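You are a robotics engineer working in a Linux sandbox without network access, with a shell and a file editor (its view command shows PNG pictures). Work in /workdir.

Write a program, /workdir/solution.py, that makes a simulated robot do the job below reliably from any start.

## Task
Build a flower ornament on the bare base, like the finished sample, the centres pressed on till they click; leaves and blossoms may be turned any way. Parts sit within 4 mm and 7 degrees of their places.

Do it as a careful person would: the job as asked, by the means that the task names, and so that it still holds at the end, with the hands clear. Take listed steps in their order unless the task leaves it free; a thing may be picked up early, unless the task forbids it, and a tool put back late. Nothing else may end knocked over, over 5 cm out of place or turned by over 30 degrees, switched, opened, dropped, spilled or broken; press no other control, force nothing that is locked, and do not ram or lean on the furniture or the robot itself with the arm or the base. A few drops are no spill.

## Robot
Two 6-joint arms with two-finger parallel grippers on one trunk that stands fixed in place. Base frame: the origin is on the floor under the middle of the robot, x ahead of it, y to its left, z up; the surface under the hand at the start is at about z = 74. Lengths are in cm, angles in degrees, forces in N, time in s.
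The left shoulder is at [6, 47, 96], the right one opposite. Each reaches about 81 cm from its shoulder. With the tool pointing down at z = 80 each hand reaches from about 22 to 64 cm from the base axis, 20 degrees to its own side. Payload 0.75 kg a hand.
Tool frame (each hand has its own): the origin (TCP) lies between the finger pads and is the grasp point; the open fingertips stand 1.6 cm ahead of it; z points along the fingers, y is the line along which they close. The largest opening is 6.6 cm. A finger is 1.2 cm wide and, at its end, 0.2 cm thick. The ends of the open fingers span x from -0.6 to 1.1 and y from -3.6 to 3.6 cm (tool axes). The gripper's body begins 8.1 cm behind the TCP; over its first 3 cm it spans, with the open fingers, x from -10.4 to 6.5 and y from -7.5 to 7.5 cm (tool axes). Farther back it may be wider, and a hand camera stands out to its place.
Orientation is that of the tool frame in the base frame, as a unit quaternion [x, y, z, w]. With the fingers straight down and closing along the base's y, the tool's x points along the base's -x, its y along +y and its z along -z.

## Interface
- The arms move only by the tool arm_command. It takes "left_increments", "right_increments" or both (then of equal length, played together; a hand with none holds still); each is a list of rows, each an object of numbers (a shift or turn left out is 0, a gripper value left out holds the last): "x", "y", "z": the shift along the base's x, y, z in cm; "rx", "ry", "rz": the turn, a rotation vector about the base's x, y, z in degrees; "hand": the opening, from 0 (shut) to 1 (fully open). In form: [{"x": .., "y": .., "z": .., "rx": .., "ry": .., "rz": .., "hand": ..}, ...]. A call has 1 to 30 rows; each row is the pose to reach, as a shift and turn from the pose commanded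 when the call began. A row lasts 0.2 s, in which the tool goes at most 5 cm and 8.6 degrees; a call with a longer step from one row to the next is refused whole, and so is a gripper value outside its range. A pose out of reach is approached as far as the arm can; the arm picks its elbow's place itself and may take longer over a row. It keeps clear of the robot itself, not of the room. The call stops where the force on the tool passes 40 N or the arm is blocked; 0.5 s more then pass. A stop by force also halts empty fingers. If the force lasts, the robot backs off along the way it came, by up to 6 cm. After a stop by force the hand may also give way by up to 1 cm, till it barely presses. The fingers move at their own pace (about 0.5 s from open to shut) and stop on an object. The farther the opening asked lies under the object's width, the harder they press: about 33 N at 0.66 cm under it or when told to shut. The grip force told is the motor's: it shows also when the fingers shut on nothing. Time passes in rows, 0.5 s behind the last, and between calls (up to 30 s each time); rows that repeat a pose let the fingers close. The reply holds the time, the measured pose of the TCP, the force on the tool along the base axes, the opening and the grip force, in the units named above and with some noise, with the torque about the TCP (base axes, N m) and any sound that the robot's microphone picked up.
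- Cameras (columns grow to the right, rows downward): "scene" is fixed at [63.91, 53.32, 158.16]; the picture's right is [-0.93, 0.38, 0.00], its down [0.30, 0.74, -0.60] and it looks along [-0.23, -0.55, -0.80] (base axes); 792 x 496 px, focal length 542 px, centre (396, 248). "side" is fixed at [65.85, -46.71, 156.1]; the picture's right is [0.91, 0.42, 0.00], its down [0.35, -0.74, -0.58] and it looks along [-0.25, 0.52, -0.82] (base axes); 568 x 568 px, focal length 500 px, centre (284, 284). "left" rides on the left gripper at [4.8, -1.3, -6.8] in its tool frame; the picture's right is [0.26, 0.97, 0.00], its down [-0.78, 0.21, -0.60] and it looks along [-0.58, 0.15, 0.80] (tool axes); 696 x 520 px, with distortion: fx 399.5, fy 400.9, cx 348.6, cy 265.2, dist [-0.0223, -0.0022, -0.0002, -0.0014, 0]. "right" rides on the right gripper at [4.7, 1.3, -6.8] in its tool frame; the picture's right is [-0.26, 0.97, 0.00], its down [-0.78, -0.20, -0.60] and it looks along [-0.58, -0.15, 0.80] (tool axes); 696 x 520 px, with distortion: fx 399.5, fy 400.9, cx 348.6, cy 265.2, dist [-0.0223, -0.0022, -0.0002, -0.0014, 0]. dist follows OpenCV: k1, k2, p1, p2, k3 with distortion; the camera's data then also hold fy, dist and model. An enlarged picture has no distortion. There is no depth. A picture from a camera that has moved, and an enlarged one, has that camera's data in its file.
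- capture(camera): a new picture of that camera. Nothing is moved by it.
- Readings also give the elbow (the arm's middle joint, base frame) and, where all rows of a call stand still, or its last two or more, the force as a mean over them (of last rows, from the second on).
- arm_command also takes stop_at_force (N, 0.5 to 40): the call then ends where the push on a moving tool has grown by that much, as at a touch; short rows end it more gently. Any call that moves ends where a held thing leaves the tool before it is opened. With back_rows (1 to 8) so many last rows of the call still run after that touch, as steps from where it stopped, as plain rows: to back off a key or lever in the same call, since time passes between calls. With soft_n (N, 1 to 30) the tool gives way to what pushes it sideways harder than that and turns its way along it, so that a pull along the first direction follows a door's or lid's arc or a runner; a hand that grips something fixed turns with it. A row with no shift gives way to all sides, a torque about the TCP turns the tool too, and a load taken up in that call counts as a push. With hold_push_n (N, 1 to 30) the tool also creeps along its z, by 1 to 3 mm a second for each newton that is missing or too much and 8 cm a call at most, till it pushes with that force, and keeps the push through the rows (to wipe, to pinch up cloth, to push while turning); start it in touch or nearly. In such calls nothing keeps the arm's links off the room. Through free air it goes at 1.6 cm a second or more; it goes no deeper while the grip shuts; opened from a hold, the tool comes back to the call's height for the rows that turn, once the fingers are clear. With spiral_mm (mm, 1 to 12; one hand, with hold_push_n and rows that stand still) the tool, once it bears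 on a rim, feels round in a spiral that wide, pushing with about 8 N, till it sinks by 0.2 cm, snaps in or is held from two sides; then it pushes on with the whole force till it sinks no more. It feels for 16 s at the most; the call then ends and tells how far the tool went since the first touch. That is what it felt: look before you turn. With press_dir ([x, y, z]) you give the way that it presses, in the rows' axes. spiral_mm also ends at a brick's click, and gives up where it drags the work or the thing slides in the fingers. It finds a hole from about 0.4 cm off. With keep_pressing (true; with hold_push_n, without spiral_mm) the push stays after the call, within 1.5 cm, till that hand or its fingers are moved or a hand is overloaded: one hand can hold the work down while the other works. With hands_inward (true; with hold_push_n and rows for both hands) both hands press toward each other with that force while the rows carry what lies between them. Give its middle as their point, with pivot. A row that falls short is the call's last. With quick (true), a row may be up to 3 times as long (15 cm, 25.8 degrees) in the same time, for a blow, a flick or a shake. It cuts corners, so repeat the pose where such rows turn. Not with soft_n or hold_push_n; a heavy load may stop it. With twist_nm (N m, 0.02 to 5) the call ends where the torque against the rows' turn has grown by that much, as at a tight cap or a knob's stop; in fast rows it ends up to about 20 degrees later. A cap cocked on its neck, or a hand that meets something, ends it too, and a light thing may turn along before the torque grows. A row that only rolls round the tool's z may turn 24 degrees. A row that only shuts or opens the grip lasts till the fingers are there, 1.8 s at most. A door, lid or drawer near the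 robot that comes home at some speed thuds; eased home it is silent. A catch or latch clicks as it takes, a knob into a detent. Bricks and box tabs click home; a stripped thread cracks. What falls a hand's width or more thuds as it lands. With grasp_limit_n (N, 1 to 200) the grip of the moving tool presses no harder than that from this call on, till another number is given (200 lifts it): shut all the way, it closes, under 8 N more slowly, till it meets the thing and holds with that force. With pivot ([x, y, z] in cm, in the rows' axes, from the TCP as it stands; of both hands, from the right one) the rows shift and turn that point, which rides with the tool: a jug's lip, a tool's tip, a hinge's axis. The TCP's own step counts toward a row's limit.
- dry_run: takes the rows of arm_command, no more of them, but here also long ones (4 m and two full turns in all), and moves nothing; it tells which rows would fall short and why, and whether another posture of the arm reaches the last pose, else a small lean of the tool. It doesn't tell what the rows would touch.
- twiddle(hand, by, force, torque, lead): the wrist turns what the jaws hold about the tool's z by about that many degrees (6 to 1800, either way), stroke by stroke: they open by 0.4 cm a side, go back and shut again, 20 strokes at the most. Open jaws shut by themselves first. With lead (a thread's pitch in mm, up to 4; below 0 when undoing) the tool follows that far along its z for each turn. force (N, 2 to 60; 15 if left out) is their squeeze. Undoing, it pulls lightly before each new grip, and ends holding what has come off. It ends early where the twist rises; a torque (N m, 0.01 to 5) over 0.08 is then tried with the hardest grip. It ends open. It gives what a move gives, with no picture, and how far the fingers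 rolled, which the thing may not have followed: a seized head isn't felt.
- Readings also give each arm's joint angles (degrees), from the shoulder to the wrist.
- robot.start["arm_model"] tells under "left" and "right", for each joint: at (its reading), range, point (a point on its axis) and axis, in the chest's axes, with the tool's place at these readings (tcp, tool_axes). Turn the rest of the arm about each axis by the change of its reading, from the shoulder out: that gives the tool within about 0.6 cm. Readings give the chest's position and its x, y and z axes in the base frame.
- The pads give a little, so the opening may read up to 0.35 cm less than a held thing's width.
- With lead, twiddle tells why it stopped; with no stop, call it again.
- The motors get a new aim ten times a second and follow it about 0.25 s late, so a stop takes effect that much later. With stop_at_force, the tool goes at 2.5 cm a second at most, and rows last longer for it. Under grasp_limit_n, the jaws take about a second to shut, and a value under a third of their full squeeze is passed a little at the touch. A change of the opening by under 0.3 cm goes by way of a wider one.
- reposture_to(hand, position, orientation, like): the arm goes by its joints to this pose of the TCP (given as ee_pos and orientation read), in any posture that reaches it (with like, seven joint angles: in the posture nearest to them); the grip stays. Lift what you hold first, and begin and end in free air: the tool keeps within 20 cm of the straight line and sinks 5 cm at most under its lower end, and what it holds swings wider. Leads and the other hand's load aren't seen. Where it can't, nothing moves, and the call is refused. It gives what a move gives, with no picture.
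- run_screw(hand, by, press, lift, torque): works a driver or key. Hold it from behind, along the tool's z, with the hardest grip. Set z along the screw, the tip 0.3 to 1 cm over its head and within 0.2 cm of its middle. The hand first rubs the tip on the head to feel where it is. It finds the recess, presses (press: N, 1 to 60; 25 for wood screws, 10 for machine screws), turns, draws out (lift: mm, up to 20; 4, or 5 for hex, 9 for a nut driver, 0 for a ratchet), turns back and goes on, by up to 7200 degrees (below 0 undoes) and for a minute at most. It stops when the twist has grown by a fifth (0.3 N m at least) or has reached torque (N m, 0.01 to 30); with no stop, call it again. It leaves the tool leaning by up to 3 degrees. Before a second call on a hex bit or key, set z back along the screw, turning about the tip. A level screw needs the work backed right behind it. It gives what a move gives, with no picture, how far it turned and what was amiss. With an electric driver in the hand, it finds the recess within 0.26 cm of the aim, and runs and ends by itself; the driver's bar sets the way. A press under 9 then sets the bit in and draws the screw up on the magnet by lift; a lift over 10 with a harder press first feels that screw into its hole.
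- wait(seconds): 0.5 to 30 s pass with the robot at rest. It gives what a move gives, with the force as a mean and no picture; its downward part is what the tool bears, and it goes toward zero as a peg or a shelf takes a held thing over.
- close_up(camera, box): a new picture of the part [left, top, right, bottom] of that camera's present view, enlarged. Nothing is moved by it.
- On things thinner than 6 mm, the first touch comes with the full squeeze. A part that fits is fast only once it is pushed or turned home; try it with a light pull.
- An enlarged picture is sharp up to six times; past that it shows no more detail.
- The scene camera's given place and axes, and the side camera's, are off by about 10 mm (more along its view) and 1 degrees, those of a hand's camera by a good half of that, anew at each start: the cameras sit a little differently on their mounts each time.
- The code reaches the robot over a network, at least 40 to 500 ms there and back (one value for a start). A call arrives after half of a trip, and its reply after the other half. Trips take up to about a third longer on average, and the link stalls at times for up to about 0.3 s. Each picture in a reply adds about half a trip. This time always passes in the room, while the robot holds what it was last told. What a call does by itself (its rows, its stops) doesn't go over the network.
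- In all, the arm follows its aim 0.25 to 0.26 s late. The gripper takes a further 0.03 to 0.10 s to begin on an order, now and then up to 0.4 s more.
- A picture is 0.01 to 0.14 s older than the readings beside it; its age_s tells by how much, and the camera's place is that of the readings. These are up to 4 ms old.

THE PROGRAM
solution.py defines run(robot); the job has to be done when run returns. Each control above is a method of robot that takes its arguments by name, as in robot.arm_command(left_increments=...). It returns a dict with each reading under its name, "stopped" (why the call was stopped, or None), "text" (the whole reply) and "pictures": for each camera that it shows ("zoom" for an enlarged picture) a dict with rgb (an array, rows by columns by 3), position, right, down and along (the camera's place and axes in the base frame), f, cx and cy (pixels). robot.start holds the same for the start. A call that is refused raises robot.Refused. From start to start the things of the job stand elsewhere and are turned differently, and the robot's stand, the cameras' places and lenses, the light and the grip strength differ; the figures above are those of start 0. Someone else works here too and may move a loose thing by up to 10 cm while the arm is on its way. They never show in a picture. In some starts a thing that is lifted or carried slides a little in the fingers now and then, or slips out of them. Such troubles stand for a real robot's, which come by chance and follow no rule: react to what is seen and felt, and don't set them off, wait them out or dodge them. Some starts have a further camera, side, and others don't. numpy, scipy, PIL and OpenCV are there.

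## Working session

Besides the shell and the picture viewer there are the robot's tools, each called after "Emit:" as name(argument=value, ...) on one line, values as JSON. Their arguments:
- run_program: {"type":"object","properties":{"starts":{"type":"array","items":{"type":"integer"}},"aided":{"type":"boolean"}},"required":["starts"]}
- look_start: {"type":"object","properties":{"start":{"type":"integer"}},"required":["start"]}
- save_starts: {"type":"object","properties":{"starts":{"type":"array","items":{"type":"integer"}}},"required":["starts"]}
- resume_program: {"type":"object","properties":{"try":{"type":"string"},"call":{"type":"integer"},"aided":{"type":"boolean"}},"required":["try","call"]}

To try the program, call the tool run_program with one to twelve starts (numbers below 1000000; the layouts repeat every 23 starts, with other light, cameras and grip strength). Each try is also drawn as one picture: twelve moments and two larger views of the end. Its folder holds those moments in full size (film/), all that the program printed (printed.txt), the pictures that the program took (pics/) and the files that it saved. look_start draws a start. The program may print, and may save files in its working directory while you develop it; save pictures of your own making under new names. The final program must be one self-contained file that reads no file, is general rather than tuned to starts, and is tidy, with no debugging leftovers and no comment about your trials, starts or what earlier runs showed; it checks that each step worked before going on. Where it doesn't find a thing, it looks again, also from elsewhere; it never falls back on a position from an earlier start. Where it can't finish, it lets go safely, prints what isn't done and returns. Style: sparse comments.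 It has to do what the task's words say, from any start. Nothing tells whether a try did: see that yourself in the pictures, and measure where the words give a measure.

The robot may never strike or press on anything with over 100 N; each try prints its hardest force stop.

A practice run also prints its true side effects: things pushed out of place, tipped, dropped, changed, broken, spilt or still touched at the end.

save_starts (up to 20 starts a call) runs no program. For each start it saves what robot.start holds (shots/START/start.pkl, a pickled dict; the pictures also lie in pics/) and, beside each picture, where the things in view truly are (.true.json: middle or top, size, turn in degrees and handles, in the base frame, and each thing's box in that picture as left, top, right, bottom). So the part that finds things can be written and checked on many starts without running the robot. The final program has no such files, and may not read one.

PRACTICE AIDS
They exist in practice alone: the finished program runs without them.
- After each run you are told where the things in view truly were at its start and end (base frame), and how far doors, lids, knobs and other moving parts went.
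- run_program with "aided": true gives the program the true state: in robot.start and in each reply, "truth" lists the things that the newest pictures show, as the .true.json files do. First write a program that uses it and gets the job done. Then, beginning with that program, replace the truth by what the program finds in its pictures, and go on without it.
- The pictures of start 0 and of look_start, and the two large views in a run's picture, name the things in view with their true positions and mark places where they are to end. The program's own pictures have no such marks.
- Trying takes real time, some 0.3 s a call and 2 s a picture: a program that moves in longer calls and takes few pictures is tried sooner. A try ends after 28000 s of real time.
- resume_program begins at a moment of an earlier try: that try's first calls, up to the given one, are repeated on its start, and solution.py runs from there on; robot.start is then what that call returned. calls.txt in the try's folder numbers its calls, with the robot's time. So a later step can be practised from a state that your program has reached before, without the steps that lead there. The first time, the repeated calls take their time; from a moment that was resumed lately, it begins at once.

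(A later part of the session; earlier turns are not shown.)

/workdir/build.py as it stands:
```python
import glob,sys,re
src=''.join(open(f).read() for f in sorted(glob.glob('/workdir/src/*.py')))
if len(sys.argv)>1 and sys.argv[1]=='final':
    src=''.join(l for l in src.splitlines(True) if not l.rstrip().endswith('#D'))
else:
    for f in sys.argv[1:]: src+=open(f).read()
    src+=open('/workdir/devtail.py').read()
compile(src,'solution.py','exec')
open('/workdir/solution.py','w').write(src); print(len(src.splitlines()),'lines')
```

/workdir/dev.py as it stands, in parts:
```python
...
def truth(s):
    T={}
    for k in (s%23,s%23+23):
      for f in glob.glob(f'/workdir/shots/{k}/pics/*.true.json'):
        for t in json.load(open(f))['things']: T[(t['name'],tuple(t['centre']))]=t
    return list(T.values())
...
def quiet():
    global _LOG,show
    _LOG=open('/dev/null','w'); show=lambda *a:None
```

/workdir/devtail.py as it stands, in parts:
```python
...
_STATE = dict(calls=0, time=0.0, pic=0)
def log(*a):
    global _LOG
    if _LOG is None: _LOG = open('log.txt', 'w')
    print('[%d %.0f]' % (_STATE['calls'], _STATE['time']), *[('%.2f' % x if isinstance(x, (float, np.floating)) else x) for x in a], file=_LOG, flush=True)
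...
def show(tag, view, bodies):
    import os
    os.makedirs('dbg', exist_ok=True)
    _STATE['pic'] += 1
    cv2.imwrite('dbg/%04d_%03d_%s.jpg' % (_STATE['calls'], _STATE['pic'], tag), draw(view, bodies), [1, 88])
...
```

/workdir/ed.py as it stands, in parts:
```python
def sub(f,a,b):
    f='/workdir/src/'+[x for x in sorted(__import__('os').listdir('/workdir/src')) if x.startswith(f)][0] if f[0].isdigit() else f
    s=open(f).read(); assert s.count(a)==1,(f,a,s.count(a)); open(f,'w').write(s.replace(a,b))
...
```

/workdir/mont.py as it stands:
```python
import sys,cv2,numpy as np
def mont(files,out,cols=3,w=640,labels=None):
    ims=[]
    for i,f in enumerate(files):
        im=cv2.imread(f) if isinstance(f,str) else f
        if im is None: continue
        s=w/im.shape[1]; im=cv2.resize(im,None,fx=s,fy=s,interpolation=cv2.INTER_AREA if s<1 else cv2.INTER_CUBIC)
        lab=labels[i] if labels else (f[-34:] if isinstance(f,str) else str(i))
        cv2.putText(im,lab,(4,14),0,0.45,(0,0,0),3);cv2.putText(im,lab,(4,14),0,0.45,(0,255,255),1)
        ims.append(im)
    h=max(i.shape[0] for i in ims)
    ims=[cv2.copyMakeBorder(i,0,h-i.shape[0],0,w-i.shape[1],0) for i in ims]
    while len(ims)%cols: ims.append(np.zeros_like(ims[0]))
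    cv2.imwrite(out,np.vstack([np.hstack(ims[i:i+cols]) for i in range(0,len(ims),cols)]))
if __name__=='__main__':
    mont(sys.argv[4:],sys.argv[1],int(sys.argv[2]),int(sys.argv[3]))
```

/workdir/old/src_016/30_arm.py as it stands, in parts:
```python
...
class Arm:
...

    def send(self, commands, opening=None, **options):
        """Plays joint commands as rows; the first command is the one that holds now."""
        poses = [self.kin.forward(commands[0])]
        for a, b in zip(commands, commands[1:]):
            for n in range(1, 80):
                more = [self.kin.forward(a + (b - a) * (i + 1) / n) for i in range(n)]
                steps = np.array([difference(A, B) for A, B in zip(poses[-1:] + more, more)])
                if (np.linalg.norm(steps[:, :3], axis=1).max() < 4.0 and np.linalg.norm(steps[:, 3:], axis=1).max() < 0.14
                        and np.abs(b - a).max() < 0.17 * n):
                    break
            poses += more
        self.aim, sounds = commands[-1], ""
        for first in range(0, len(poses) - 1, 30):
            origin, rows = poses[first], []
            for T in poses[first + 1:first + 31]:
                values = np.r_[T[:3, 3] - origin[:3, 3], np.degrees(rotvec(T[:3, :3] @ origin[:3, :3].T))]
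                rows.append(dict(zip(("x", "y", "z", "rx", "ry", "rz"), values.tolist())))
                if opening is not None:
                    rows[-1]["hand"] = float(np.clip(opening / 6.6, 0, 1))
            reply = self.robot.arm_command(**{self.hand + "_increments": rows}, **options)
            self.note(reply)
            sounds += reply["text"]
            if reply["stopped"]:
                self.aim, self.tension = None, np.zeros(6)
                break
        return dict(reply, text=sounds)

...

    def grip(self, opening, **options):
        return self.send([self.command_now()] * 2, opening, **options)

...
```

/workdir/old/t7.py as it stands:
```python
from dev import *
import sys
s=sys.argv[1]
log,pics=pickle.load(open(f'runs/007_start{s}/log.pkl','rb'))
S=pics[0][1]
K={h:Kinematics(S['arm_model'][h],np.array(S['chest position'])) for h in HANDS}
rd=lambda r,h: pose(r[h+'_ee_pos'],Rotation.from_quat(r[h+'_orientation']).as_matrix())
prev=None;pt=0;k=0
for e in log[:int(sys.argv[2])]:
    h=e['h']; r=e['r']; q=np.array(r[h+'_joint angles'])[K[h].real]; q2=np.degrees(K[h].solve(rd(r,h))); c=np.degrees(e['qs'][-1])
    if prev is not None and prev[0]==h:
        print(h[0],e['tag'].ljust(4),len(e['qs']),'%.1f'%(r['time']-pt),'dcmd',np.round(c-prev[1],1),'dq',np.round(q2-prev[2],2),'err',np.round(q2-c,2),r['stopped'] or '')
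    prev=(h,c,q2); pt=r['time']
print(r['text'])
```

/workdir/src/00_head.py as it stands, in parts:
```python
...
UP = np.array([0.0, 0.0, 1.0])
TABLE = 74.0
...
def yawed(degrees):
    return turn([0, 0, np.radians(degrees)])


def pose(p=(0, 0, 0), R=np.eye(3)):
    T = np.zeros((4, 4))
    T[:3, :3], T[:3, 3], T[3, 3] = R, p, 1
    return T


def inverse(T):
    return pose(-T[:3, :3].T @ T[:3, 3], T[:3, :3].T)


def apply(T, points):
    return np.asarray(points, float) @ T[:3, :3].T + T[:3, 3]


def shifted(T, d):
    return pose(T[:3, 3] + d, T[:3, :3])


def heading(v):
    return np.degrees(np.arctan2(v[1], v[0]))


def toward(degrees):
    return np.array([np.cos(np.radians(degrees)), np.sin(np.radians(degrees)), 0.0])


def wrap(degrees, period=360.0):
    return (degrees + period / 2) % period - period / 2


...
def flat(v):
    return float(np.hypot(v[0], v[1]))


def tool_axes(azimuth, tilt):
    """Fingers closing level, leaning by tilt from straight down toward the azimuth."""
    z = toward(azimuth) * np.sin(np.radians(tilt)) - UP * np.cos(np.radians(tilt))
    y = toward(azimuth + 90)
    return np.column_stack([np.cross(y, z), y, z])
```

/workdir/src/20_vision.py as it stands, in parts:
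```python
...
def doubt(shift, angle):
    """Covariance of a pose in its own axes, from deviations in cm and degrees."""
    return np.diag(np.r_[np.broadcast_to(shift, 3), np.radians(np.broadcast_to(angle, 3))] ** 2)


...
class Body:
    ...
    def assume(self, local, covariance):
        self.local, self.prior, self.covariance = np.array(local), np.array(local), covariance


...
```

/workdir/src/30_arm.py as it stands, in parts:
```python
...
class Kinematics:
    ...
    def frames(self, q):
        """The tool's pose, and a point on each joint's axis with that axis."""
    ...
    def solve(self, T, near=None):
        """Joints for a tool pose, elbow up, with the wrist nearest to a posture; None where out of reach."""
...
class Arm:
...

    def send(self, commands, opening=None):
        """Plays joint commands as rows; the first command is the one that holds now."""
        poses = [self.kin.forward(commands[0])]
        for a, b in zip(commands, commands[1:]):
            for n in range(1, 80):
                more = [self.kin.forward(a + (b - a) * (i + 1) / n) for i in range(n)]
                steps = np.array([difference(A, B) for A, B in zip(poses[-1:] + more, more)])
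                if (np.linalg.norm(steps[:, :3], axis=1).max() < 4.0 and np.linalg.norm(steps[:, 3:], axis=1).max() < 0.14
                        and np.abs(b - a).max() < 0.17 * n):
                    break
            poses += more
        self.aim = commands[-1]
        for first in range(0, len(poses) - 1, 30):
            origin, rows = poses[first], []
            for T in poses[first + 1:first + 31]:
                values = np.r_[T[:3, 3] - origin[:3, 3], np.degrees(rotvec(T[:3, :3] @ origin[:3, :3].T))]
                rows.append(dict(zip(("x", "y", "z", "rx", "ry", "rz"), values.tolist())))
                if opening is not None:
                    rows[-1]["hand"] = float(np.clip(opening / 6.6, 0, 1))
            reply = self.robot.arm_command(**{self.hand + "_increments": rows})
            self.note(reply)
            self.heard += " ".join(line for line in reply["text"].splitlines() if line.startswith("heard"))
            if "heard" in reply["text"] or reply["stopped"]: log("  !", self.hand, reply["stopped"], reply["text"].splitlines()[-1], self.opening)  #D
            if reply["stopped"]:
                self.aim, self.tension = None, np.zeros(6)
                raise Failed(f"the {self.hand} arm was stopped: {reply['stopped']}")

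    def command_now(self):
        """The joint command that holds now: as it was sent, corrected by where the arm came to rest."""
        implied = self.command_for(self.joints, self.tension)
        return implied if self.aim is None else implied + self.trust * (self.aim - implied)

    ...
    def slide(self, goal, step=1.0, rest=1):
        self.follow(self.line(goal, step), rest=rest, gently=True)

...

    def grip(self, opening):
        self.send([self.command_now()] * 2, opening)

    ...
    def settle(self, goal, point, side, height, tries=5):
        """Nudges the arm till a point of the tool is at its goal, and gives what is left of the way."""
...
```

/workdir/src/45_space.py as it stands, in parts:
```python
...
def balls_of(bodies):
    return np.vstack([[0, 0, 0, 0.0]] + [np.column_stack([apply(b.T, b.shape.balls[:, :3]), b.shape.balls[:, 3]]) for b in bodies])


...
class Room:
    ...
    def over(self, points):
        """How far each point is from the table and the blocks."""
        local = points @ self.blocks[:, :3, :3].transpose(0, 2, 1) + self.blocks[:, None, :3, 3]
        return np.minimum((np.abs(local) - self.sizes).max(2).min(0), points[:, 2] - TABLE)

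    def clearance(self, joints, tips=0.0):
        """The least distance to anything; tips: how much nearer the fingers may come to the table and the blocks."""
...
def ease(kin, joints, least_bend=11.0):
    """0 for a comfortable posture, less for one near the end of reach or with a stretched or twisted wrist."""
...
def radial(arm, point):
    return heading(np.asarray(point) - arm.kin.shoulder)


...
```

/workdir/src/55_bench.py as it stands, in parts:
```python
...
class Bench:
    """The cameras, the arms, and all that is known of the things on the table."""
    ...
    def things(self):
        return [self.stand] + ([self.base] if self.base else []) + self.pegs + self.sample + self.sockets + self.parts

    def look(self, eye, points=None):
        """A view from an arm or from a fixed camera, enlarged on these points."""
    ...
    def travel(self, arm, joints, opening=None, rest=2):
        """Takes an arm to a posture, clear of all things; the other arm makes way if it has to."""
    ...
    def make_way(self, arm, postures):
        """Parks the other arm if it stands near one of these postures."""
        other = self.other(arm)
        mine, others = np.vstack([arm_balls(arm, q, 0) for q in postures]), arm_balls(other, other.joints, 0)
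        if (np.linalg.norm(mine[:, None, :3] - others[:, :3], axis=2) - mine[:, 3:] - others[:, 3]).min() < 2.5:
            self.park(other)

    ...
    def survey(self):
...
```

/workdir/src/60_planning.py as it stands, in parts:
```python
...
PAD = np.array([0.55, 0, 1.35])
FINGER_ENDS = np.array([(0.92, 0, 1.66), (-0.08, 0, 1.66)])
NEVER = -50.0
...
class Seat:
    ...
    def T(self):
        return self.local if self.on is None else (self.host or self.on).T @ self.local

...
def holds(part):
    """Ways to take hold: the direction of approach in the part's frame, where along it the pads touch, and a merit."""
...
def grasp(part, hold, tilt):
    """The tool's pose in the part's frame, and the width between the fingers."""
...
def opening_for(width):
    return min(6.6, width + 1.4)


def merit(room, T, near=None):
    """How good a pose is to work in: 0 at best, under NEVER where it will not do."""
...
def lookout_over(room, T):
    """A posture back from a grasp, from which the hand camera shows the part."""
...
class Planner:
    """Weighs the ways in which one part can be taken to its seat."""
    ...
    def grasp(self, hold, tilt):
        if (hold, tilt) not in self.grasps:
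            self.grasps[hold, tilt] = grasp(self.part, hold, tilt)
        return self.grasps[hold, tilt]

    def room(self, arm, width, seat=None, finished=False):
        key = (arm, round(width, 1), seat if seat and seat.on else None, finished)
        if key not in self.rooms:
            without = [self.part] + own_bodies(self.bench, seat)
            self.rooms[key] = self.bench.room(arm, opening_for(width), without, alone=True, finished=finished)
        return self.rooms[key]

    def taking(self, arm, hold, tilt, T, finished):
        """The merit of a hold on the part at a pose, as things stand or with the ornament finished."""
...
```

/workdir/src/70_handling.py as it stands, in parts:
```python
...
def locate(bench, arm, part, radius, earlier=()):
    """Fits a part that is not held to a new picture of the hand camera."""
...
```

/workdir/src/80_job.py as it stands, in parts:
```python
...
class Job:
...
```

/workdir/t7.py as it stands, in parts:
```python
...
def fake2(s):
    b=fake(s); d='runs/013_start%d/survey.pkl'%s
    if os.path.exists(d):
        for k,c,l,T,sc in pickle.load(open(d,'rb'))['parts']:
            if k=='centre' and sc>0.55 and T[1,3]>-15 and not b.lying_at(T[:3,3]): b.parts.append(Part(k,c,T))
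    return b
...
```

```bash
cd /workdir && cat t13.py; cat t7.py | head -60; python3 - <<'E'
from dev import *
for s in (7,21,17,11,20):
    print(s,[(t['name'],t['centre'][:2],t['yaw']) for t in truth(s) if t['centre'][0]>56 or 'base' in t['name']])
E
```

```text
from t7 import *
import dev
dev.quiet()
class FakeJob(Job):
    def move(self,part,way):
        pl=Planner(self.bench,part,way.to); ins,w=pl.grasp(way.hold,way.tilt); yaw=placement(pl.room(way.arm,w,way.to),ins,way.to)[1]
        self.out.append('%s%s%d:%.1f%s'%(part.kind[0],way.arm.hand[0].upper(),way.tilt,way.merit,'' if way.to in self.seats else '>'))
        part.parent=way.to.host; part.local=way.to.local@pose(R=yawed(yaw)); part.handy=True
        if way.to in self.seats: part.seat,way.to.part=way.to,part
    def candidates(self,seat):
        P=[p for p in self.bench.parts if seat.takes(p)]
        if not P:
            p=Part(seat.kind,seat.colour,seat.local,seat.length); p.parent=seat.host; p.seat=seat; seat.part=p; self.bench.parts.append(p)
        return P
if __name__=='__main__':
  for s in map(int,sys.argv[1:]):
    b=fake2(s); t=time.time(); j=FakeJob(b); j.out=[]; j.build()
    print(s,'%.0fs'%(time.time()-t),' '.join(o for o in j.out if '>' in o or float(o.split(':')[1])<-2.5),'LEFT',[(str(p),p.T[:2,3].round().tolist()) for p in b.parts if p.seat is None and any(x.part is None and x.takes(p) and (x.after is None or x.after.part) for x in j.seats)],flush=True)
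from t3 import *
import os
def fake2(s):
    b=fake(s); d='runs/013_start%d/survey.pkl'%s
    if os.path.exists(d):
        for k,c,l,T,sc in pickle.load(open(d,'rb'))['parts']:
            if k=='centre' and sc>0.55 and T[1,3]>-15 and not b.lying_at(T[:3,3]): b.parts.append(Part(k,c,T))
    return b
if __name__=='__main__':
  for s in map(int,sys.argv[1:]):
    b=fake2(s); t=time.time(); out=[]
    for p in b.loose():
        if not p.flat: continue
        b.planned=[]; now=max(Planner(b,p,None).takings(),key=lambda w:w[0],default=None)
        b.planned=ornament(b.base.T)[1:]; late=max(Planner(b,p,None).takings(),key=lambda w:w[0],default=None)
        f=lambda w:'-' if w is None else '%s%d:%.1f'%(w[1].hand[0].upper(),w[3],w[0])
        if late is None or late[0]<-2: out.append('%s(%.0f,%.0f) %s/%s'%(p.kind[0],*p.T[:2,3],f(now),f(late)))
    print(s,'%.0fs'%(time.time()-t),' | '.join(out),flush=True)
7 [('bare clay base', [52.6, -12.4], -89.0), ('clay leaf pair', [63.0, -6.0], 114.0), ('white clay blossom', [67.9, -20.5], 136.0), ('flower centre', [63.7, 11.1], 10.0)]
21 [('bare clay base', [51.3, -0.5], -90.0), ('clay leaf pair', [63.4, 7.9], 126.0), ('white clay blossom', [57.7, -20.6], 34.0), ('clay leaf pair', [65.0, -11.2], -72.0), ('red heart bead', [63.1, -2.3], 104.0)]
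17 [('bare clay base', [50.6, -1.1], -90.0), ('clay leaf pair', [65.5, 20.7], 54.0), ('white clay blossom', [63.4, -13.5], -73.0), ('orange heart bead', [61.0, 7.0], -15.0)]
11 [('bare clay base', [56.7, -6.4], -87.0), ('clay leaf pair', [68.7, 12.5], -104.0), ('purple clay blossom', [73.1, -26.6], 12.0)]
20 [('bare clay base', [50.2, 0.7], -87.0), ('clay leaf pair', [61.3, 18.2], -25.0), ('white clay blossom', [57.5, -21.2], 12.0), ('clay leaf pair', [66.5, -7.7], 106.0)]
```

```bash
cd /workdir && python3 mont.py v/a.jpg 2 900 shots/7/pics/*scene.png shots/21/pics/*scene.png shots/1/pics/*scene.png shots/17/pics/*scene.png
```

```text
(no output)
```

View /workdir/v/a.jpg

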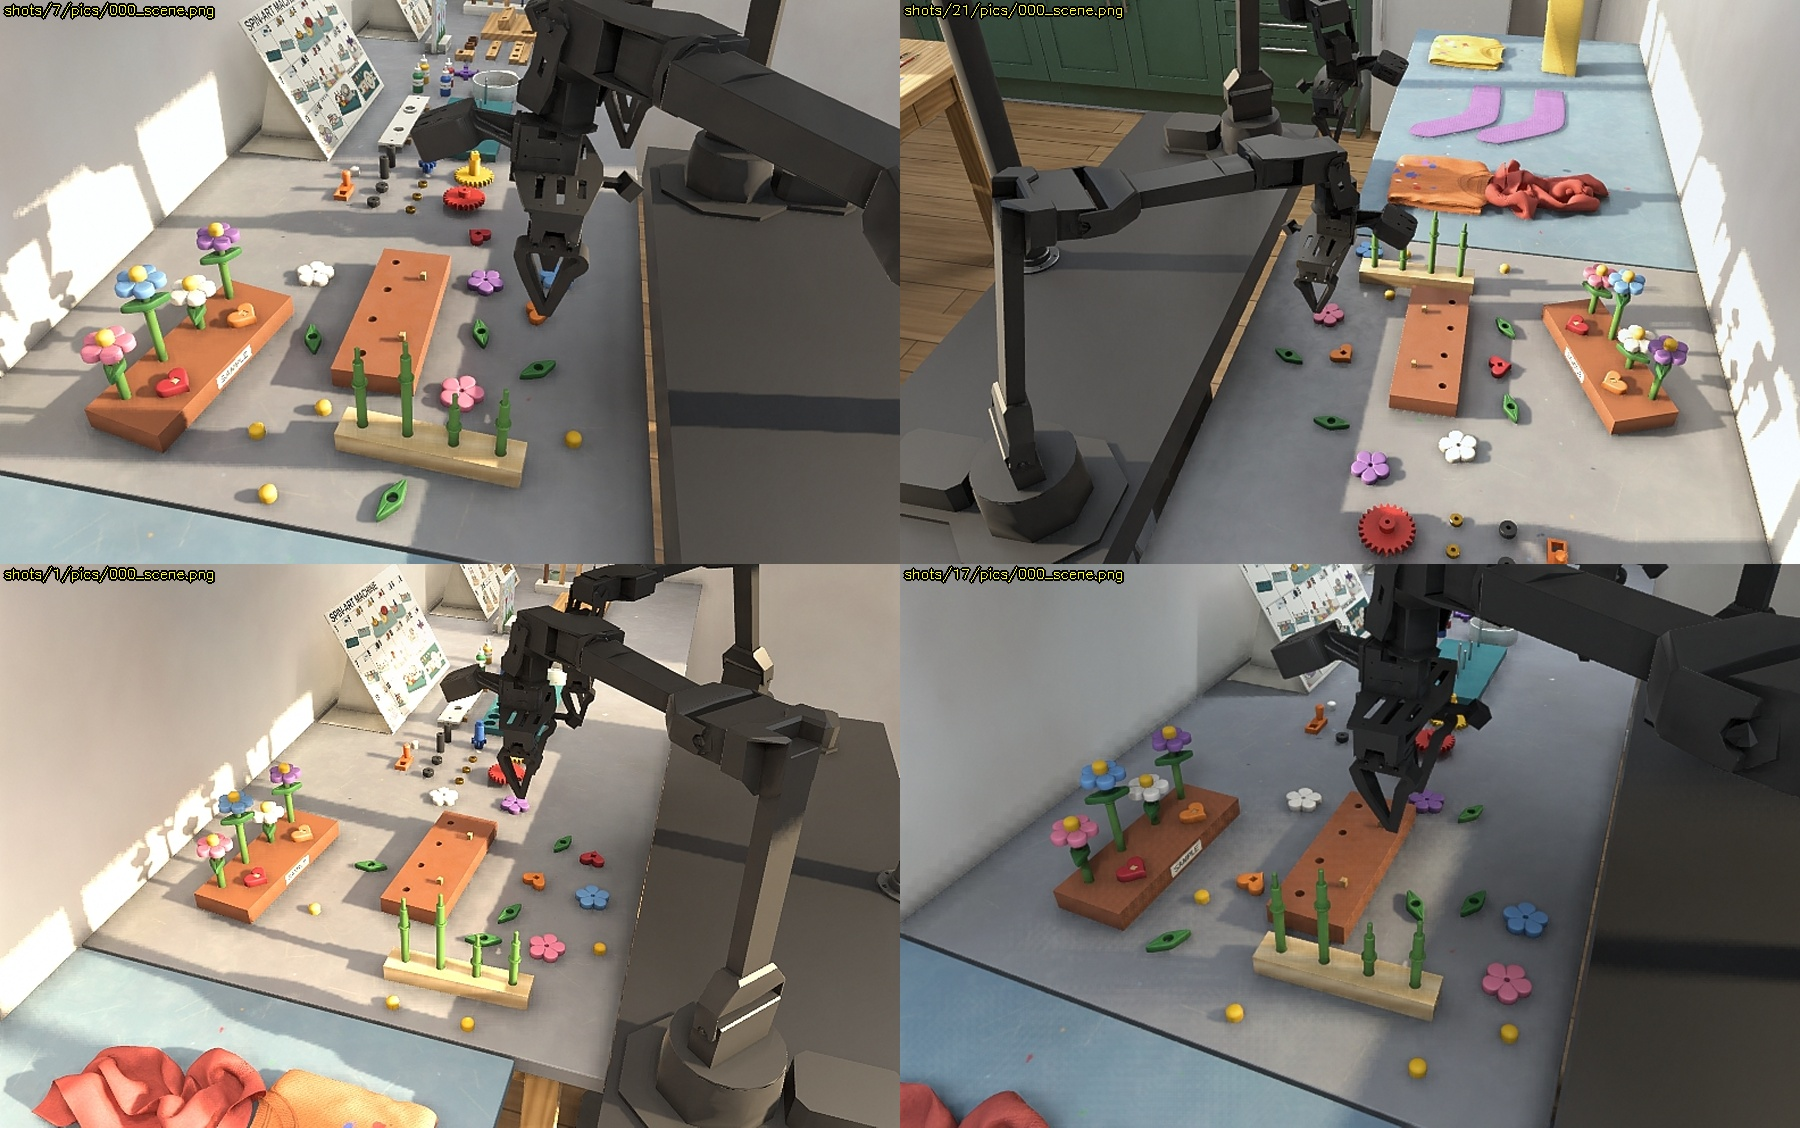

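```bash
cd /workdir && cat t3.py | head -30; cat > t14.py <<'E'
from t7 import *
import dev; dev.quiet()
def detail(room,joints,tips=1.2):
    tool,points,_=room.arm.kin.frames(joints); local=apply(inverse(tool),room.balls[:,:3])
    out=np.maximum(np.abs(local-room.middle)-room.half,0); gaps=(np.sqrt((out*out).sum(2))-room.balls[:,3]).min(1)
    floor=room.over(apply(tool,room.corners)).reshape(-1,8).min(1); floor[:8]+=tips
    g=np.minimum(gaps,floor)-room.pad; k=np.argsort(g)[:3]; return [(int(i),round(float(g[i]),2)) for i in k]
for s,at in ((7,(63,-6)),(21,(63.1,-2.3)),(17,(61,7))):
    b=fake2(s); p=min(b.parts,key=lambda p:flat(p.T[:3,3]-[*at,0])); print(s,p,b.arms[0].kin.hand,b.arms[0].kin.upper,b.arms[0].kin.fore)
    pl=Planner(b,p,None); R=[]
    for arm in b.arms:
        for hold in holds(p):
            for tilt in range(20,46,1):
                ins,w=pl.grasp(hold,tilt); room=pl.room(arm,w); q=arm.kin.solve(p.T@ins)
                if q is None or ease(arm.kin,q)<-50: continue
                R.append((room.clearance(q,1.2),arm.hand,hold,tilt,round(np.degrees(q[2]-arm.kin.kink)),detail(room,q))); break
    for r in sorted(R,reverse=True)[:5]: print('  ',r)
E
python3 t14.py
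```

```text
from dev import *
import time
def fake(s):
    b=Bench(Mock(s)); b.set_base(tbase(s)); n={'shortest':9.6,'short':11.6,'tall':13.6,'tallest':15.6}
    for a in b.arms:
        q=rest_posture(a); a.q=q; a.read=a.kin.forward(q)
    for t in truth(s):
        w=t['name'].split(); T=pose(t['centre'][:2]+[74],yawed(t['yaw']))
        if 'stem' in w:
            b.parts.append(Part('stem','green',shifted(T,FOOT*UP),n[w[0]])); b.sockets.append(Body(T,shape=SOCKET))
        for k in SHAPES:
            if k in w: b.parts.append(Part(k,{'leaf':'green','centre':'yellow'}.get(k,w[0]),T))
    p=b.lenses['scene']; v=View(p,Body(camera_pose(p)),b.gain['scene'])
    G=[max((G,G@pose(R=yawed(180))),key=lambda G:bloom(v,G)) for G in slab_guesses(v)]; G=[g for g in G if g[0,3]>62 and abs(g[1,3])<30]
    if G: b.sample=ornament(G[0])
    return b
if __name__=='__main__':
  for s in map(int,sys.argv[1:]):
    b=fake(s); t=time.time(); out=[]
    for seat in seats_on(b.base):
        tag=''
        for leg in range(3):
            P=[p for p in b.parts if p.seat is None and (p.kind,p.colour,p.length)==(seat.kind,seat.colour,seat.length)]
            if not P: tag='?'; break
            W=[(Planner(b,p,seat).best(),p) for p in P]; W=[w for w in W if w[0]]
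            if not W: tag+='NONE(%s)'%P[0].T[:2,3].round(); break
            (val,arm,hold,tilt,to),p=max(W,key=lambda w:w[0][0])
            pl=Planner(b,p,to); ins,w=pl.grasp(hold,tilt); yaw=placement(pl.room(arm,w,to),ins,to)[1]
            tag+='%s%d:%.1f%s'%(arm.hand[0].upper(),tilt,val,'' if to is seat else '>')
            p.parent=to.host; p.local=to.local@pose(R=yawed(yaw))
7 the green leaf 19.974856695355804 30.58840793503316 29.995716360840593
   (0.18168052747311822, 'right', (270, 0.0, -2.5), 34, 25, [(8, 0.18), (10, 0.51), (6, 0.62)])
   (0.15536244487601322, 'right', (257, 0.0, -2.5), 39, 28, [(10, 0.16), (19, 0.19), (8, 0.38)])
   (-0.23647786204539614, 'right', (-77, 0.0, -2.5), 33, 25, [(8, -0.24), (6, 0.16), (10, 0.58)])
   (-0.340178016668537, 'right', (-63, 0.0, -2.5), 35, 26, [(8, -0.34), (6, -0.1), (10, 0.44)])
   (-0.7272089678888903, 'right', (-50, 0.0, -2.0408163265306123), 42, 29, [(8, -0.73), (6, -0.08), (10, -0.07)])
21 the red heart 19.974688983811486 30.58169877557491 30.002326576450702
   (-0.4730173760865086, 'right', (-80, -0.64, -0.8), 43, 30, [(19, -0.47), (10, -0.15), (8, 0.09)])
   (-0.6409829485203944, 'right', (-68, 0.0, -3.0), 44, 31, [(19, -0.64), (10, -0.22), (8, 0.02)])
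17 the orange heart 19.975147058282197 30.587083875387663 30.000026666654815
   (0.7971689385908279, 'left', (16, 0.0, -3.0), 35, 26, [(10, 0.8), (19, 0.83), (11, 0.94)])
   (0.29288263667832715, 'left', (-16, 0.0, -3.0), 26, 25, [(9, 0.29), (7, 0.79), (11, 1.02)])
   (0.24373630610251115, 'left', (-28, 0.39, -0.8), 27, 23, [(9, 0.24), (7, 0.83), (11, 0.96)])
   (0.15595588183467032, 'left', (-42, 0.39, -0.0), 30, 25, [(9, 0.16), (7, 0.67), (11, 0.78)])
   (0.00930675079667384, 'left', (-56, 0.39, -0.8), 37, 27, [(9, 0.01), (11, 0.3), (7, 0.49)])
```

```bash
cd /workdir && cat ed.py && python3 - <<'E'
from ed import *
sub('30','def send(self, commands, opening=None):','def send(self, commands, opening=None, **options):')
sub('30','self.robot.arm_command(**{self.hand + "_increments": rows})','self.robot.arm_command(**{self.hand + "_increments": rows}, **options)')
sub('30','''    def grip(self, opening):
        self.send([self.command_now()] * 2, opening)''','''    def grip(self, opening, **options):
        self.send([self.command_now()] * 2, opening, **options)''')
E
cat > x6.py <<'E'

def _true(kind_word, near):
    ts = [t for t in _STATE['truth'] if kind_word in t['name']]
    t = min(ts, key=lambda t: flat(np.array(t['centre']) - near))
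    return np.array(t['centre']), t['yaw']

def trial(bench, leaf, off, tilt, fwd, limit):
    pl = Planner(bench, leaf, None)
    opts = [(pl.taking(arm, (end + s * off, fwd, 0), tilt, leaf.T, False), arm, (end + s * off, fwd, 0)) for arm in bench.arms for end in (0, 180) for s in (1, -1)]
    value, arm, hold = max(opts, key=lambda o: o[0])
    if value < NEVER: return log('RES skip', off, tilt, fwd, limit)
    part = leaf
    inside, width = grasp(part, hold, tilt)
    opening, planned = opening_for(width), part.T
    lookout = lookout_over(bench.room(arm, opening, [part], alone=True), planned @ inside)
    bench.make_way(arm, [lookout, arm.kin.solve(planned @ inside)])
    bench.travel(arm, lookout, opening)
    part.assume(part.local, doubt((0.8, 0.8, 0.06), (0.5, 0.5, 10)))
    locate(bench, arm, part, 2.5)
    goal = lambda: inverse(arm.bias) @ part.T @ inside
    arm.slide(shifted(goal(), 1.6 * UP), rest=1)
    arm.settle(shifted(goal(), 1.6 * UP), PAD, 0.3, 1.0, tries=2)
    arm.slide(goal(), step=0.4)
    miss = arm.settle(goal(), PAD, 0.15, 0.12, tries=2)
    before, yaw0 = _true('leaf', part.T[:3, 3]); along = toward(heading(arm.T[:3, 1]) - 90)
    arm.grip(0, grasp_limit_n=limit)
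    w = arm.opening
    arm.slide(shifted(arm.T, 1.0 * UP), step=0.5)
    v = bench.look(arm); show('trial', v, [])
    after, yaw1 = _true('leaf', part.T[:3, 3])
    log('RES', off, tilt, fwd, limit, 'miss', miss @ along, miss[2], 'w', w, arm.opening, 'fwd', (after - before) @ along, 'up', after[2] - before[2], 'off', wrap(yaw0 - heading(along), 180), wrap(yaw1 - heading(along), 180))
    arm.slide(shifted(arm.T, -0.9 * UP), step=0.5)
    arm.grip(6.6 if w > 3.5 or w < 1 else w + 1.4, grasp_limit_n=200)
    arm.slide(shifted(arm.T, 3 * UP), step=1)
    bench.look(arm)
    c, yaw = _true('leaf', part.T[:3, 3]); part.local = pose([*c[:2], TABLE], yawed(yaw))

def drag_trial(bench, part, word, height, spot, tilt, direction, depth):
    best = None
    for arm in bench.arms:
        R = tool_axes(radial(arm, part.T[:3, 3]), tilt)
        T = pose(apply(part.T, [*spot, height]) - R @ FINGER_ENDS[0], R)
        room = bench.room(arm, 0, [part], alone=True); m = merit(room, T)
        if best is None or m > best[0]: best = (m, arm, T, room)
    m, arm, T, room = best
    if m < NEVER: return log('RES drag skip')
    bench.travel(arm, lookout_over(room, T), 3)
    part.assume(part.local, doubt((0.8, 0.8, 0.06), (0.5, 0.5, 10)))
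    locate(bench, arm, part, 2.5)
    R = T[:3, :3]; T = inverse(arm.bias) @ pose(apply(part.T, [*spot, height]) - R @ FINGER_ENDS[0], R)
    arm.grip(0)
    arm.slide(shifted(T, 1.0 * UP)); arm.settle(shifted(T, 1.0 * UP), PAD, 0.15, 0.5, tries=2)
    before, yaw0 = _true(word, part.T[:3, 3])
    arm.slide(shifted(T, -depth * UP), step=0.4)
    f0, z0, p0 = arm.force, arm.T[2, 3] - T[2, 3], arm.T[:3, 3]
    way = 3 * toward(radial(arm, part.T[:3, 3]) + direction)
    arm.slide(shifted(T, way - depth * UP), step=0.5)
    f1, z1, p1 = arm.force, arm.T[2, 3] - T[2, 3], arm.T[:3, 3]
    arm.slide(shifted(arm.T, 3 * UP)); arm.grip(5)
    bench.look(arm)
    after, yaw1 = _true(word, part.T[:3, 3] + way / 2)
    log('RES drag', word, spot, tilt, direction, depth, 'z', z0, z1, 'f', f0, f1, 'hand', (p1 - p0)[:2], 'part', (after - before)[:2], 'turn', wrap(yaw1 - yaw0))
    part.local = pose([*after[:2], TABLE], yawed(yaw1))

def run(robot):
    bench = Bench(robot); bench.survey(); job = Job(bench)
    rng = np.random.default_rng(int(abs(robot.start['left_ee_pos'][0]) * 100))
    def roomy(p):
        balls = balls_of([b for b in bench.things() if b is not p])
        return min(5, (np.linalg.norm(balls[:, :2] - p.T[:2, 3], axis=1) - balls[:, 3]).min() - p.shape.radius) - 0.05 * flat(p.T[:3, 3] - [33, 0, 0])
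    def pick(kind): return max([p for p in bench.parts if p.kind == kind], key=roomy)
    for kind, word, height, spot in (('leaf', 'leaf', 0.8, (0, 0)), ('leaf', 'leaf', 0.85, (1.3, 0)), ('heart', 'heart', 1.15, (1.1, 0.6)), ('blossom', 'blossom', 1.04, (1.5, 0))):
        try: drag_trial(bench, pick(kind), word, height, spot, 30, rng.choice([180, 90, -90]), rng.choice([0.2, 0.4]))
        except Failed as e: log('RES fail', e)
    combos = list(itertools.product((27, 40, 55, 70, 90), (20, 35), (0.0, 0.3), (4, 200)))
    for k in rng.permutation(len(combos))[:18]:
        try: trial(bench, pick('leaf'), *combos[k])
        except Failed as e: log('RES fail', e)
E
python3 build.py x6.py
```

```text
def sub(f,a,b):
    f='/workdir/src/'+[x for x in sorted(__import__('os').listdir('/workdir/src')) if x.startswith(f)][0] if f[0].isdigit() else f
    s=open(f).read(); assert s.count(a)==1,(f,a,s.count(a)); open(f,'w').write(s.replace(a,b))
def between(f,a,b,new):
    f='/workdir/src/'+[x for x in sorted(__import__('os').listdir('/workdir/src')) if x.startswith(f)][0]
    s=open(f).read(); i=s.index(a); j=s.index(b,i) if b else len(s); open(f,'w').write(s[:i]+new+s[j:])
2303 lines
```

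Emit:
run_program(starts=[0,2,3,5,6,8], aided=true)

```text
start 0: the program ran to its end; ended at 511 s after 285 calls; force stops 0; side effects: none; picture: runs/021_start0/film.png
truly, at the start (base frame, cm): bare clay base middle [51.3, -0.5, 76.2], turned -90.0 degrees; short stem middle [35.4, 20.7, 80.7], turned -100.0 degrees; clay leaf pair middle [64.7, 17.5, 74.5], turned 99.0 degrees; pink clay blossom middle [46.0, 29.6, 74.5], turned 67.0 degrees; tallest stem middle [46.0, 18.9, 82.7], turned -100.0 degrees; clay leaf pair middle [39.9, 6.6, 74.5], turned 2.0 degrees; blue clay blossom middle [38.6, -0.5, 74.5], turned -58.0 degrees; shortest stem middle [40.7, 19.8, 79.7], turned -100.0 degrees; clay leaf pair middle [54.1, -22.3, 74.5], turned 11.0 degrees; white clay blossom middle [39.4, -16.5, 74.5], turned 169.0 degrees; tall stem middle [51.3, 17.9, 81.7], turned -100.0 degrees; clay leaf pair middle [62.6, 10.1, 74.5], turned 6.0 degrees; purple clay blossom middle [28.2, -21.2, 74.5], turned -94.0 degrees; red heart bead middle [64.3, -22.2, 74.6], turned -102.0 degrees; orange heart bead middle [29.3, 4.9, 74.6], turned -147.0 degrees; flower centre middle [27.9, 15.7, 74.7], turned 5.0 degrees
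truly, at the end (base frame, cm): bare clay base middle [51.3, -0.5, 76.2], turned -90.0 degrees; short stem middle [35.4, 20.7, 80.7], turned -100.0 degrees; clay leaf pair middle [64.7, 17.5, 74.5], turned 99.0 degrees; pink clay blossom middle [46.0, 29.6, 74.5], turned 67.0 degrees; tallest stem middle [46.0, 18.9, 82.7], turned -100.0 degrees; clay leaf pair middle [39.9, 6.6, 74.5], turned 2.0 degrees; blue clay blossom middle [38.6, -0.5, 74.5], turned -58.0 degrees; shortest stem middle [40.7, 19.8, 79.7], turned -100.0 degrees; clay leaf pair middle [56.3, -31.2, 74.5], turned -44.0 degrees; white clay blossom middle [39.4, -16.5, 74.5], turned 169.0 degrees; tall stem middle [51.3, 17.9, 81.7], turned -100.0 degrees; clay leaf pair middle [62.6, 10.1, 74.5], turned 6.0 degrees; purple clay blossom middle [28.2, -21.2, 74.5], turned -94.0 degrees; red heart bead middle [64.3, -22.2, 74.6], turned -102.0 degrees; orange heart bead middle [27.8, 5.5, 74.6], turned -147.0 degrees; flower centre middle [27.9, 15.7, 74.7], turned 5.0 degrees

start 2: the program ran to its end; ended at 461 s after 273 calls; force stops 0; side effects: none; picture: runs/021_start2/film.png
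truly, at the start (base frame, cm): bare clay base middle [44.8, -6.3, 76.2], turned -90.0 degrees; short stem middle [29.3, 15.7, 80.7], turned -93.0 degrees; clay leaf pair middle [65.8, 15.2, 74.5], turned -147.0 degrees; pink clay blossom middle [57.0, 4.9, 74.5], turned -82.0 degrees; tallest stem middle [40.1, 15.1, 82.7], turned -93.0 degrees; clay leaf pair middle [30.8, -5.5, 74.5], turned 79.0 degrees; blue clay blossom middle [25.1, 4.9, 74.5], turned -80.0 degrees; shortest stem middle [34.7, 15.4, 79.7], turned -93.0 degrees; clay leaf pair middle [58.1, -5.9, 74.5], turned 72.0 degrees; white clay blossom middle [59.9, -21.4, 74.5], turned 26.0 degrees; tall stem middle [45.5, 14.8, 81.7], turned -93.0 degrees; clay leaf pair middle [34.7, -16.4, 74.5], turned 48.0 degrees; purple clay blossom middle [40.1, -28.7, 74.5], turned -26.0 degrees; red heart bead middle [53.0, -31.0, 74.6], turned -19.0 degrees; orange heart bead middle [28.1, -21.0, 74.6], turned -94.0 degrees; flower centre middle [51.7, 19.8, 74.7], turned -142.0 degrees
truly, at the end (base frame, cm): bare clay base middle [44.8, -6.3, 76.2], turned -90.0 degrees; short stem middle [29.3, 15.7, 80.7], turned -93.0 degrees; clay leaf pair middle [65.8, 15.2, 74.5], turned -147.0 degrees; pink clay blossom middle [57.0, 4.9, 74.5], turned -82.0 degrees; tallest stem middle [40.1, 15.1, 82.7], turned -93.0 degrees; clay leaf pair middle [20.0, -5.4, 74.5], turned 149.0 degrees; blue clay blossom middle [25.1, 4.9, 74.5], turned -80.0 degrees; shortest stem middle [34.7, 15.4, 79.7], turned -93.0 degrees; clay leaf pair middle [58.3, -5.5, 74.5], turned 43.0 degrees; white clay blossom middle [58.3, -22.2, 74.5], turned 26.0 degrees; tall stem middle [45.5, 14.8, 81.7], turned -93.0 degrees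; clay leaf pair middle [34.7, -16.4, 74.5], turned 48.0 degrees; purple clay blossom middle [40.1, -28.7, 74.5], turned -26.0 degrees; red heart bead middle [53.0, -31.0, 74.6], turned -19.0 degrees; orange heart bead middle [28.1, -21.0, 74.6], turned -94.0 degrees; flower centre middle [51.7, 19.8, 74.7], turned -142.0 degrees

start 3: the program ran to its end; ended at 563 s after 324 calls; force stops 0; side effects: none; picture: runs/021_start3/film.png
truly, at the start (base frame, cm): bare clay base middle [56.2, -5.1, 76.2], turned -114.0 degrees; short stem middle [30.8, 13.9, 80.7], turned -91.0 degrees; clay leaf pair middle [34.9, 22.0, 74.5], turned 63.0 degrees; pink clay blossom middle [25.7, 22.8, 74.5], turned 70.0 degrees; tallest stem middle [41.6, 13.7, 82.7], turned -91.0 degrees; clay leaf pair middle [27.0, -15.1, 74.5], turned -21.0 degrees; blue clay blossom middle [23.0, 0.1, 74.5], turned 16.0 degrees; shortest stem middle [36.2, 13.8, 79.7], turned -91.0 degrees; clay leaf pair middle [32.4, -4.0, 74.5], turned 108.0 degrees; white clay blossom middle [68.3, -25.9, 74.5], turned -27.0 degrees; tall stem middle [47.0, 13.6, 81.7], turned -91.0 degrees; clay leaf pair middle [32.6, -23.2, 74.5], turned -40.0 degrees; purple clay blossom middle [54.9, -27.4, 74.5], turned 164.0 degrees; red heart bead middle [44.3, -25.9, 74.6], turned -82.0 degrees; orange heart bead middle [40.3, -9.3, 74.6], turned 73.0 degrees; flower centre middle [19.7, 10.0, 74.7], turned -83.0 degrees
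truly, at the end (base frame, cm): bare clay base middle [56.2, -5.1, 76.2], turned -114.0 degrees; short stem middle [30.8, 13.9, 80.7], turned -91.0 degrees; clay leaf pair middle [34.9, 22.0, 74.5], turned 63.0 degrees; pink clay blossom middle [25.7, 22.8, 74.5], turned 70.0 degrees; tallest stem middle [41.6, 13.7, 82.7], turned -91.0 degrees; clay leaf pair middle [26.9, -18.6, 74.5], turned 16.0 degrees; blue clay blossom middle [23.0, 0.1, 74.5], turned 16.0 degrees; shortest stem middle [36.2, 13.8, 79.7], turned -91.0 degrees; clay leaf pair middle [31.0, -1.7, 74.5], turned 107.0 degrees; white clay blossom middle [67.5, -26.2, 74.5], turned -28.0 degrees; tall stem middle [47.0, 13.6, 81.7], turned -91.0 degrees; clay leaf pair middle [30.9, -19.9, 74.5], turned -103.0 degrees; purple clay blossom middle [54.9, -27.4, 74.5], turned 164.0 degrees; red heart bead middle [44.3, -25.9, 74.6], turned -82.0 degrees; orange heart bead middle [40.8, -9.1, 74.6], turned 76.0 degrees; flower centre middle [19.7, 10.0, 74.7], turned -83.0 degrees

start 5: the program ran to its end; ended at 112 s after 68 calls; force stops 0; side effects: none; picture: runs/021_start5/film.png
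truly, at the start (base frame, cm): bare clay base middle [50.8, -9.0, 76.2], turned -89.0 degrees; short stem middle [37.0, 12.3, 80.7], turned -87.0 degrees; clay leaf pair middle [65.9, 10.8, 74.5], turned -86.0 degrees; pink clay blossom middle [30.7, 0.3, 74.5], turned -101.0 degrees; tallest stem middle [47.8, 12.9, 82.7], turned -87.0 degrees; clay leaf pair middle [39.2, 4.1, 74.5], turned -144.0 degrees; blue clay blossom middle [30.8, -12.2, 74.5], turned -38.0 degrees; shortest stem middle [42.4, 12.6, 79.7], turned -87.0 degrees; clay leaf pair middle [39.7, -15.9, 74.5], turned 26.0 degrees; white clay blossom middle [59.6, -30.7, 74.5], turned 111.0 degrees; tall stem middle [53.2, 13.2, 81.7], turned -87.0 degrees; clay leaf pair middle [40.2, -30.8, 74.5], turned -86.0 degrees; purple clay blossom middle [33.2, -24.6, 74.5], turned 129.0 degrees; red heart bead middle [50.6, -32.1, 74.6], turned -163.0 degrees; orange heart bead middle [63.6, -5.5, 74.6], turned -82.0 degrees; flower centre middle [60.1, 15.9, 74.7], turned -117.0 degrees
truly, at the end (base frame, cm): bare clay base middle [50.8, -9.0, 76.2], turned -89.0 degrees; short stem middle [37.0, 12.3, 80.7], turned -87.0 degrees; clay leaf pair middle [65.9, 10.8, 74.5], turned -86.0 degrees; pink clay blossom middle [30.7, 0.3, 74.5], turned -101.0 degrees; tallest stem middle [47.8, 12.9, 82.7], turned -87.0 degrees; clay leaf pair middle [39.2, 4.1, 74.5], turned -144.0 degrees; blue clay blossom middle [28.8, -13.3, 74.5], turned -39.0 degrees; shortest stem middle [42.4, 12.6, 79.7], turned -87.0 degrees; clay leaf pair middle [39.8, -15.9, 74.5], turned 26.0 degrees; white clay blossom middle [59.6, -30.7, 74.5], turned 111.0 degrees; tall stem middle [53.2, 13.2, 81.7], turned -87.0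 degrees; clay leaf pair middle [40.2, -30.8, 74.5], turned -86.0 degrees; purple clay blossom middle [33.2, -24.6, 74.5], turned 129.0 degrees; red heart bead middle [50.6, -32.1, 74.6], turned -163.0 degrees; orange heart bead middle [63.6, -5.5, 74.6], turned -82.0 degrees; flower centre middle [60.1, 15.9, 74.7], turned -117.0 degrees

start 6: the program ran to its end; ended at 464 s after 256 calls; force stops 0; side effects: none; picture: runs/021_start6/film.png
truly, at the start (base frame, cm): bare clay base middle [46.4, -5.8, 76.2], turned -91.0 degrees; short stem middle [42.9, 14.1, 80.7], turned -91.0 degrees; clay leaf pair middle [46.8, 20.4, 74.5], turned 160.0 degrees; pink clay blossom middle [33.9, -1.1, 74.5], turned -76.0 degrees; tallest stem middle [53.7, 14.0, 82.7], turned -91.0 degrees; clay leaf pair middle [31.6, 16.0, 74.5], turned -166.0 degrees; blue clay blossom middle [37.7, -27.8, 74.5], turned 18.0 degrees; shortest stem middle [48.3, 14.0, 79.7], turned -91.0 degrees; clay leaf pair middle [23.5, 4.7, 74.5], turned 105.0 degrees; white clay blossom middle [58.6, -14.6, 74.5], turned 26.0 degrees; tall stem middle [59.1, 13.9, 81.7], turned -91.0 degrees; clay leaf pair middle [33.4, -16.0, 74.5], turned -147.0 degrees; purple clay blossom middle [50.9, -24.7, 74.5], turned 94.0 degrees; red heart bead middle [58.8, -26.1, 74.6], turned -7.0 degrees; orange heart bead middle [57.3, -5.5, 74.6], turned 145.0 degrees; flower centre middle [18.9, 1.4, 74.7], turned 0.0 degrees
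truly, at the end (base frame, cm): bare clay base middle [46.4, -5.8, 76.2], turned -91.0 degrees; short stem middle [42.9, 14.1, 80.7], turned -91.0 degrees; clay leaf pair middle [47.0, 20.3, 74.5], turned 106.0 degrees; pink clay blossom middle [34.5, -0.9, 74.5], turned -75.0 degrees; tallest stem middle [53.7, 14.0, 82.7], turned -91.0 degrees; clay leaf pair middle [15.1, 14.0, 74.5], turned 138.0 degrees; blue clay blossom middle [37.7, -27.8, 74.5], turned 18.0 degrees; shortest stem middle [48.3, 14.0, 79.7], turned -91.0 degrees; clay leaf pair middle [20.3, 3.8, 74.5], turned -164.0 degrees; white clay blossom middle [58.6, -14.6, 74.5], turned 26.0 degrees; tall stem middle [59.1, 13.9, 81.7], turned -91.0 degrees; clay leaf pair middle [33.0, -19.5, 74.5], turned -61.0 degrees; purple clay blossom middle [50.9, -24.7, 74.5], turned 94.0 degrees; red heart bead middle [58.8, -26.1, 74.6], turned -7.0 degrees; orange heart bead middle [57.3, -5.6, 74.6], turned 145.0 degrees; flower centre middle [18.9, 1.4, 74.7], turned 0.0 degrees

start 8: the program ran to its end; ended at 484 s after 280 calls; force stops 0; side effects: none; picture: runs/021_start8/film.png
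truly, at the start (base frame, cm): bare clay base middle [46.3, -5.5, 76.2], turned -90.0 degrees; short stem middle [30.8, 12.7, 80.7], turned -88.0 degrees; clay leaf pair middle [35.0, 0.5, 74.5], turned 166.0 degrees; pink clay blossom middle [22.0, 9.2, 74.5], turned -116.0 degrees; tallest stem middle [41.6, 13.1, 82.7], turned -88.0 degrees; clay leaf pair middle [21.0, -15.1, 74.5], turned -154.0 degrees; blue clay blossom middle [26.0, 0.2, 74.5], turned -85.0 degrees; shortest stem middle [36.2, 12.9, 79.7], turned -88.0 degrees; clay leaf pair middle [49.1, -25.1, 74.5], turned 102.0 degrees; white clay blossom middle [68.8, -20.1, 74.5], turned -62.0 degrees; tall stem middle [47.0, 13.3, 81.7], turned -88.0 degrees; clay leaf pair middle [59.6, 12.1, 74.5], turned 128.0 degrees; purple clay blossom middle [57.7, -2.1, 74.5], turned -92.0 degrees; red heart bead middle [60.4, -22.7, 74.6], turned 116.0 degrees; orange heart bead middle [32.6, -11.3, 74.6], turned -72.0 degrees; flower centre middle [30.0, 23.4, 74.7], turned -49.0 degrees
truly, at the end (base frame, cm): bare clay base middle [46.3, -5.5, 76.2], turned -90.0 degrees; short stem middle [30.8, 12.7, 80.7], turned -88.0 degrees; clay leaf pair middle [35.6, -6.5, 74.5], turned 86.0 degrees; pink clay blossom middle [22.0, 9.2, 74.5], turned -116.0 degrees; tallest stem middle [41.6, 13.1, 82.7], turned -88.0 degrees; clay leaf pair middle [21.0, -15.1, 74.5], turned -154.0 degrees; blue clay blossom middle [26.0, 0.2, 74.5], turned -85.0 degrees; shortest stem middle [36.2, 12.9, 79.7], turned -88.0 degrees; clay leaf pair middle [48.9, -22.6, 74.5], turned 95.0 degrees; white clay blossom middle [68.8, -20.1, 74.5], turned -62.0 degrees; tall stem middle [47.0, 13.3, 81.7], turned -88.0 degrees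; clay leaf pair middle [58.3, 18.1, 74.5], turned 102.0 degrees; purple clay blossom middle [57.7, -2.1, 74.5], turned -92.0 degrees; red heart bead middle [60.4, -22.7, 74.6], turned 116.0 degrees; orange heart bead middle [32.6, -11.3, 74.6], turned -72.0 degrees; flower centre middle [30.0, 23.4, 74.7], turned -49.0 degrees
```

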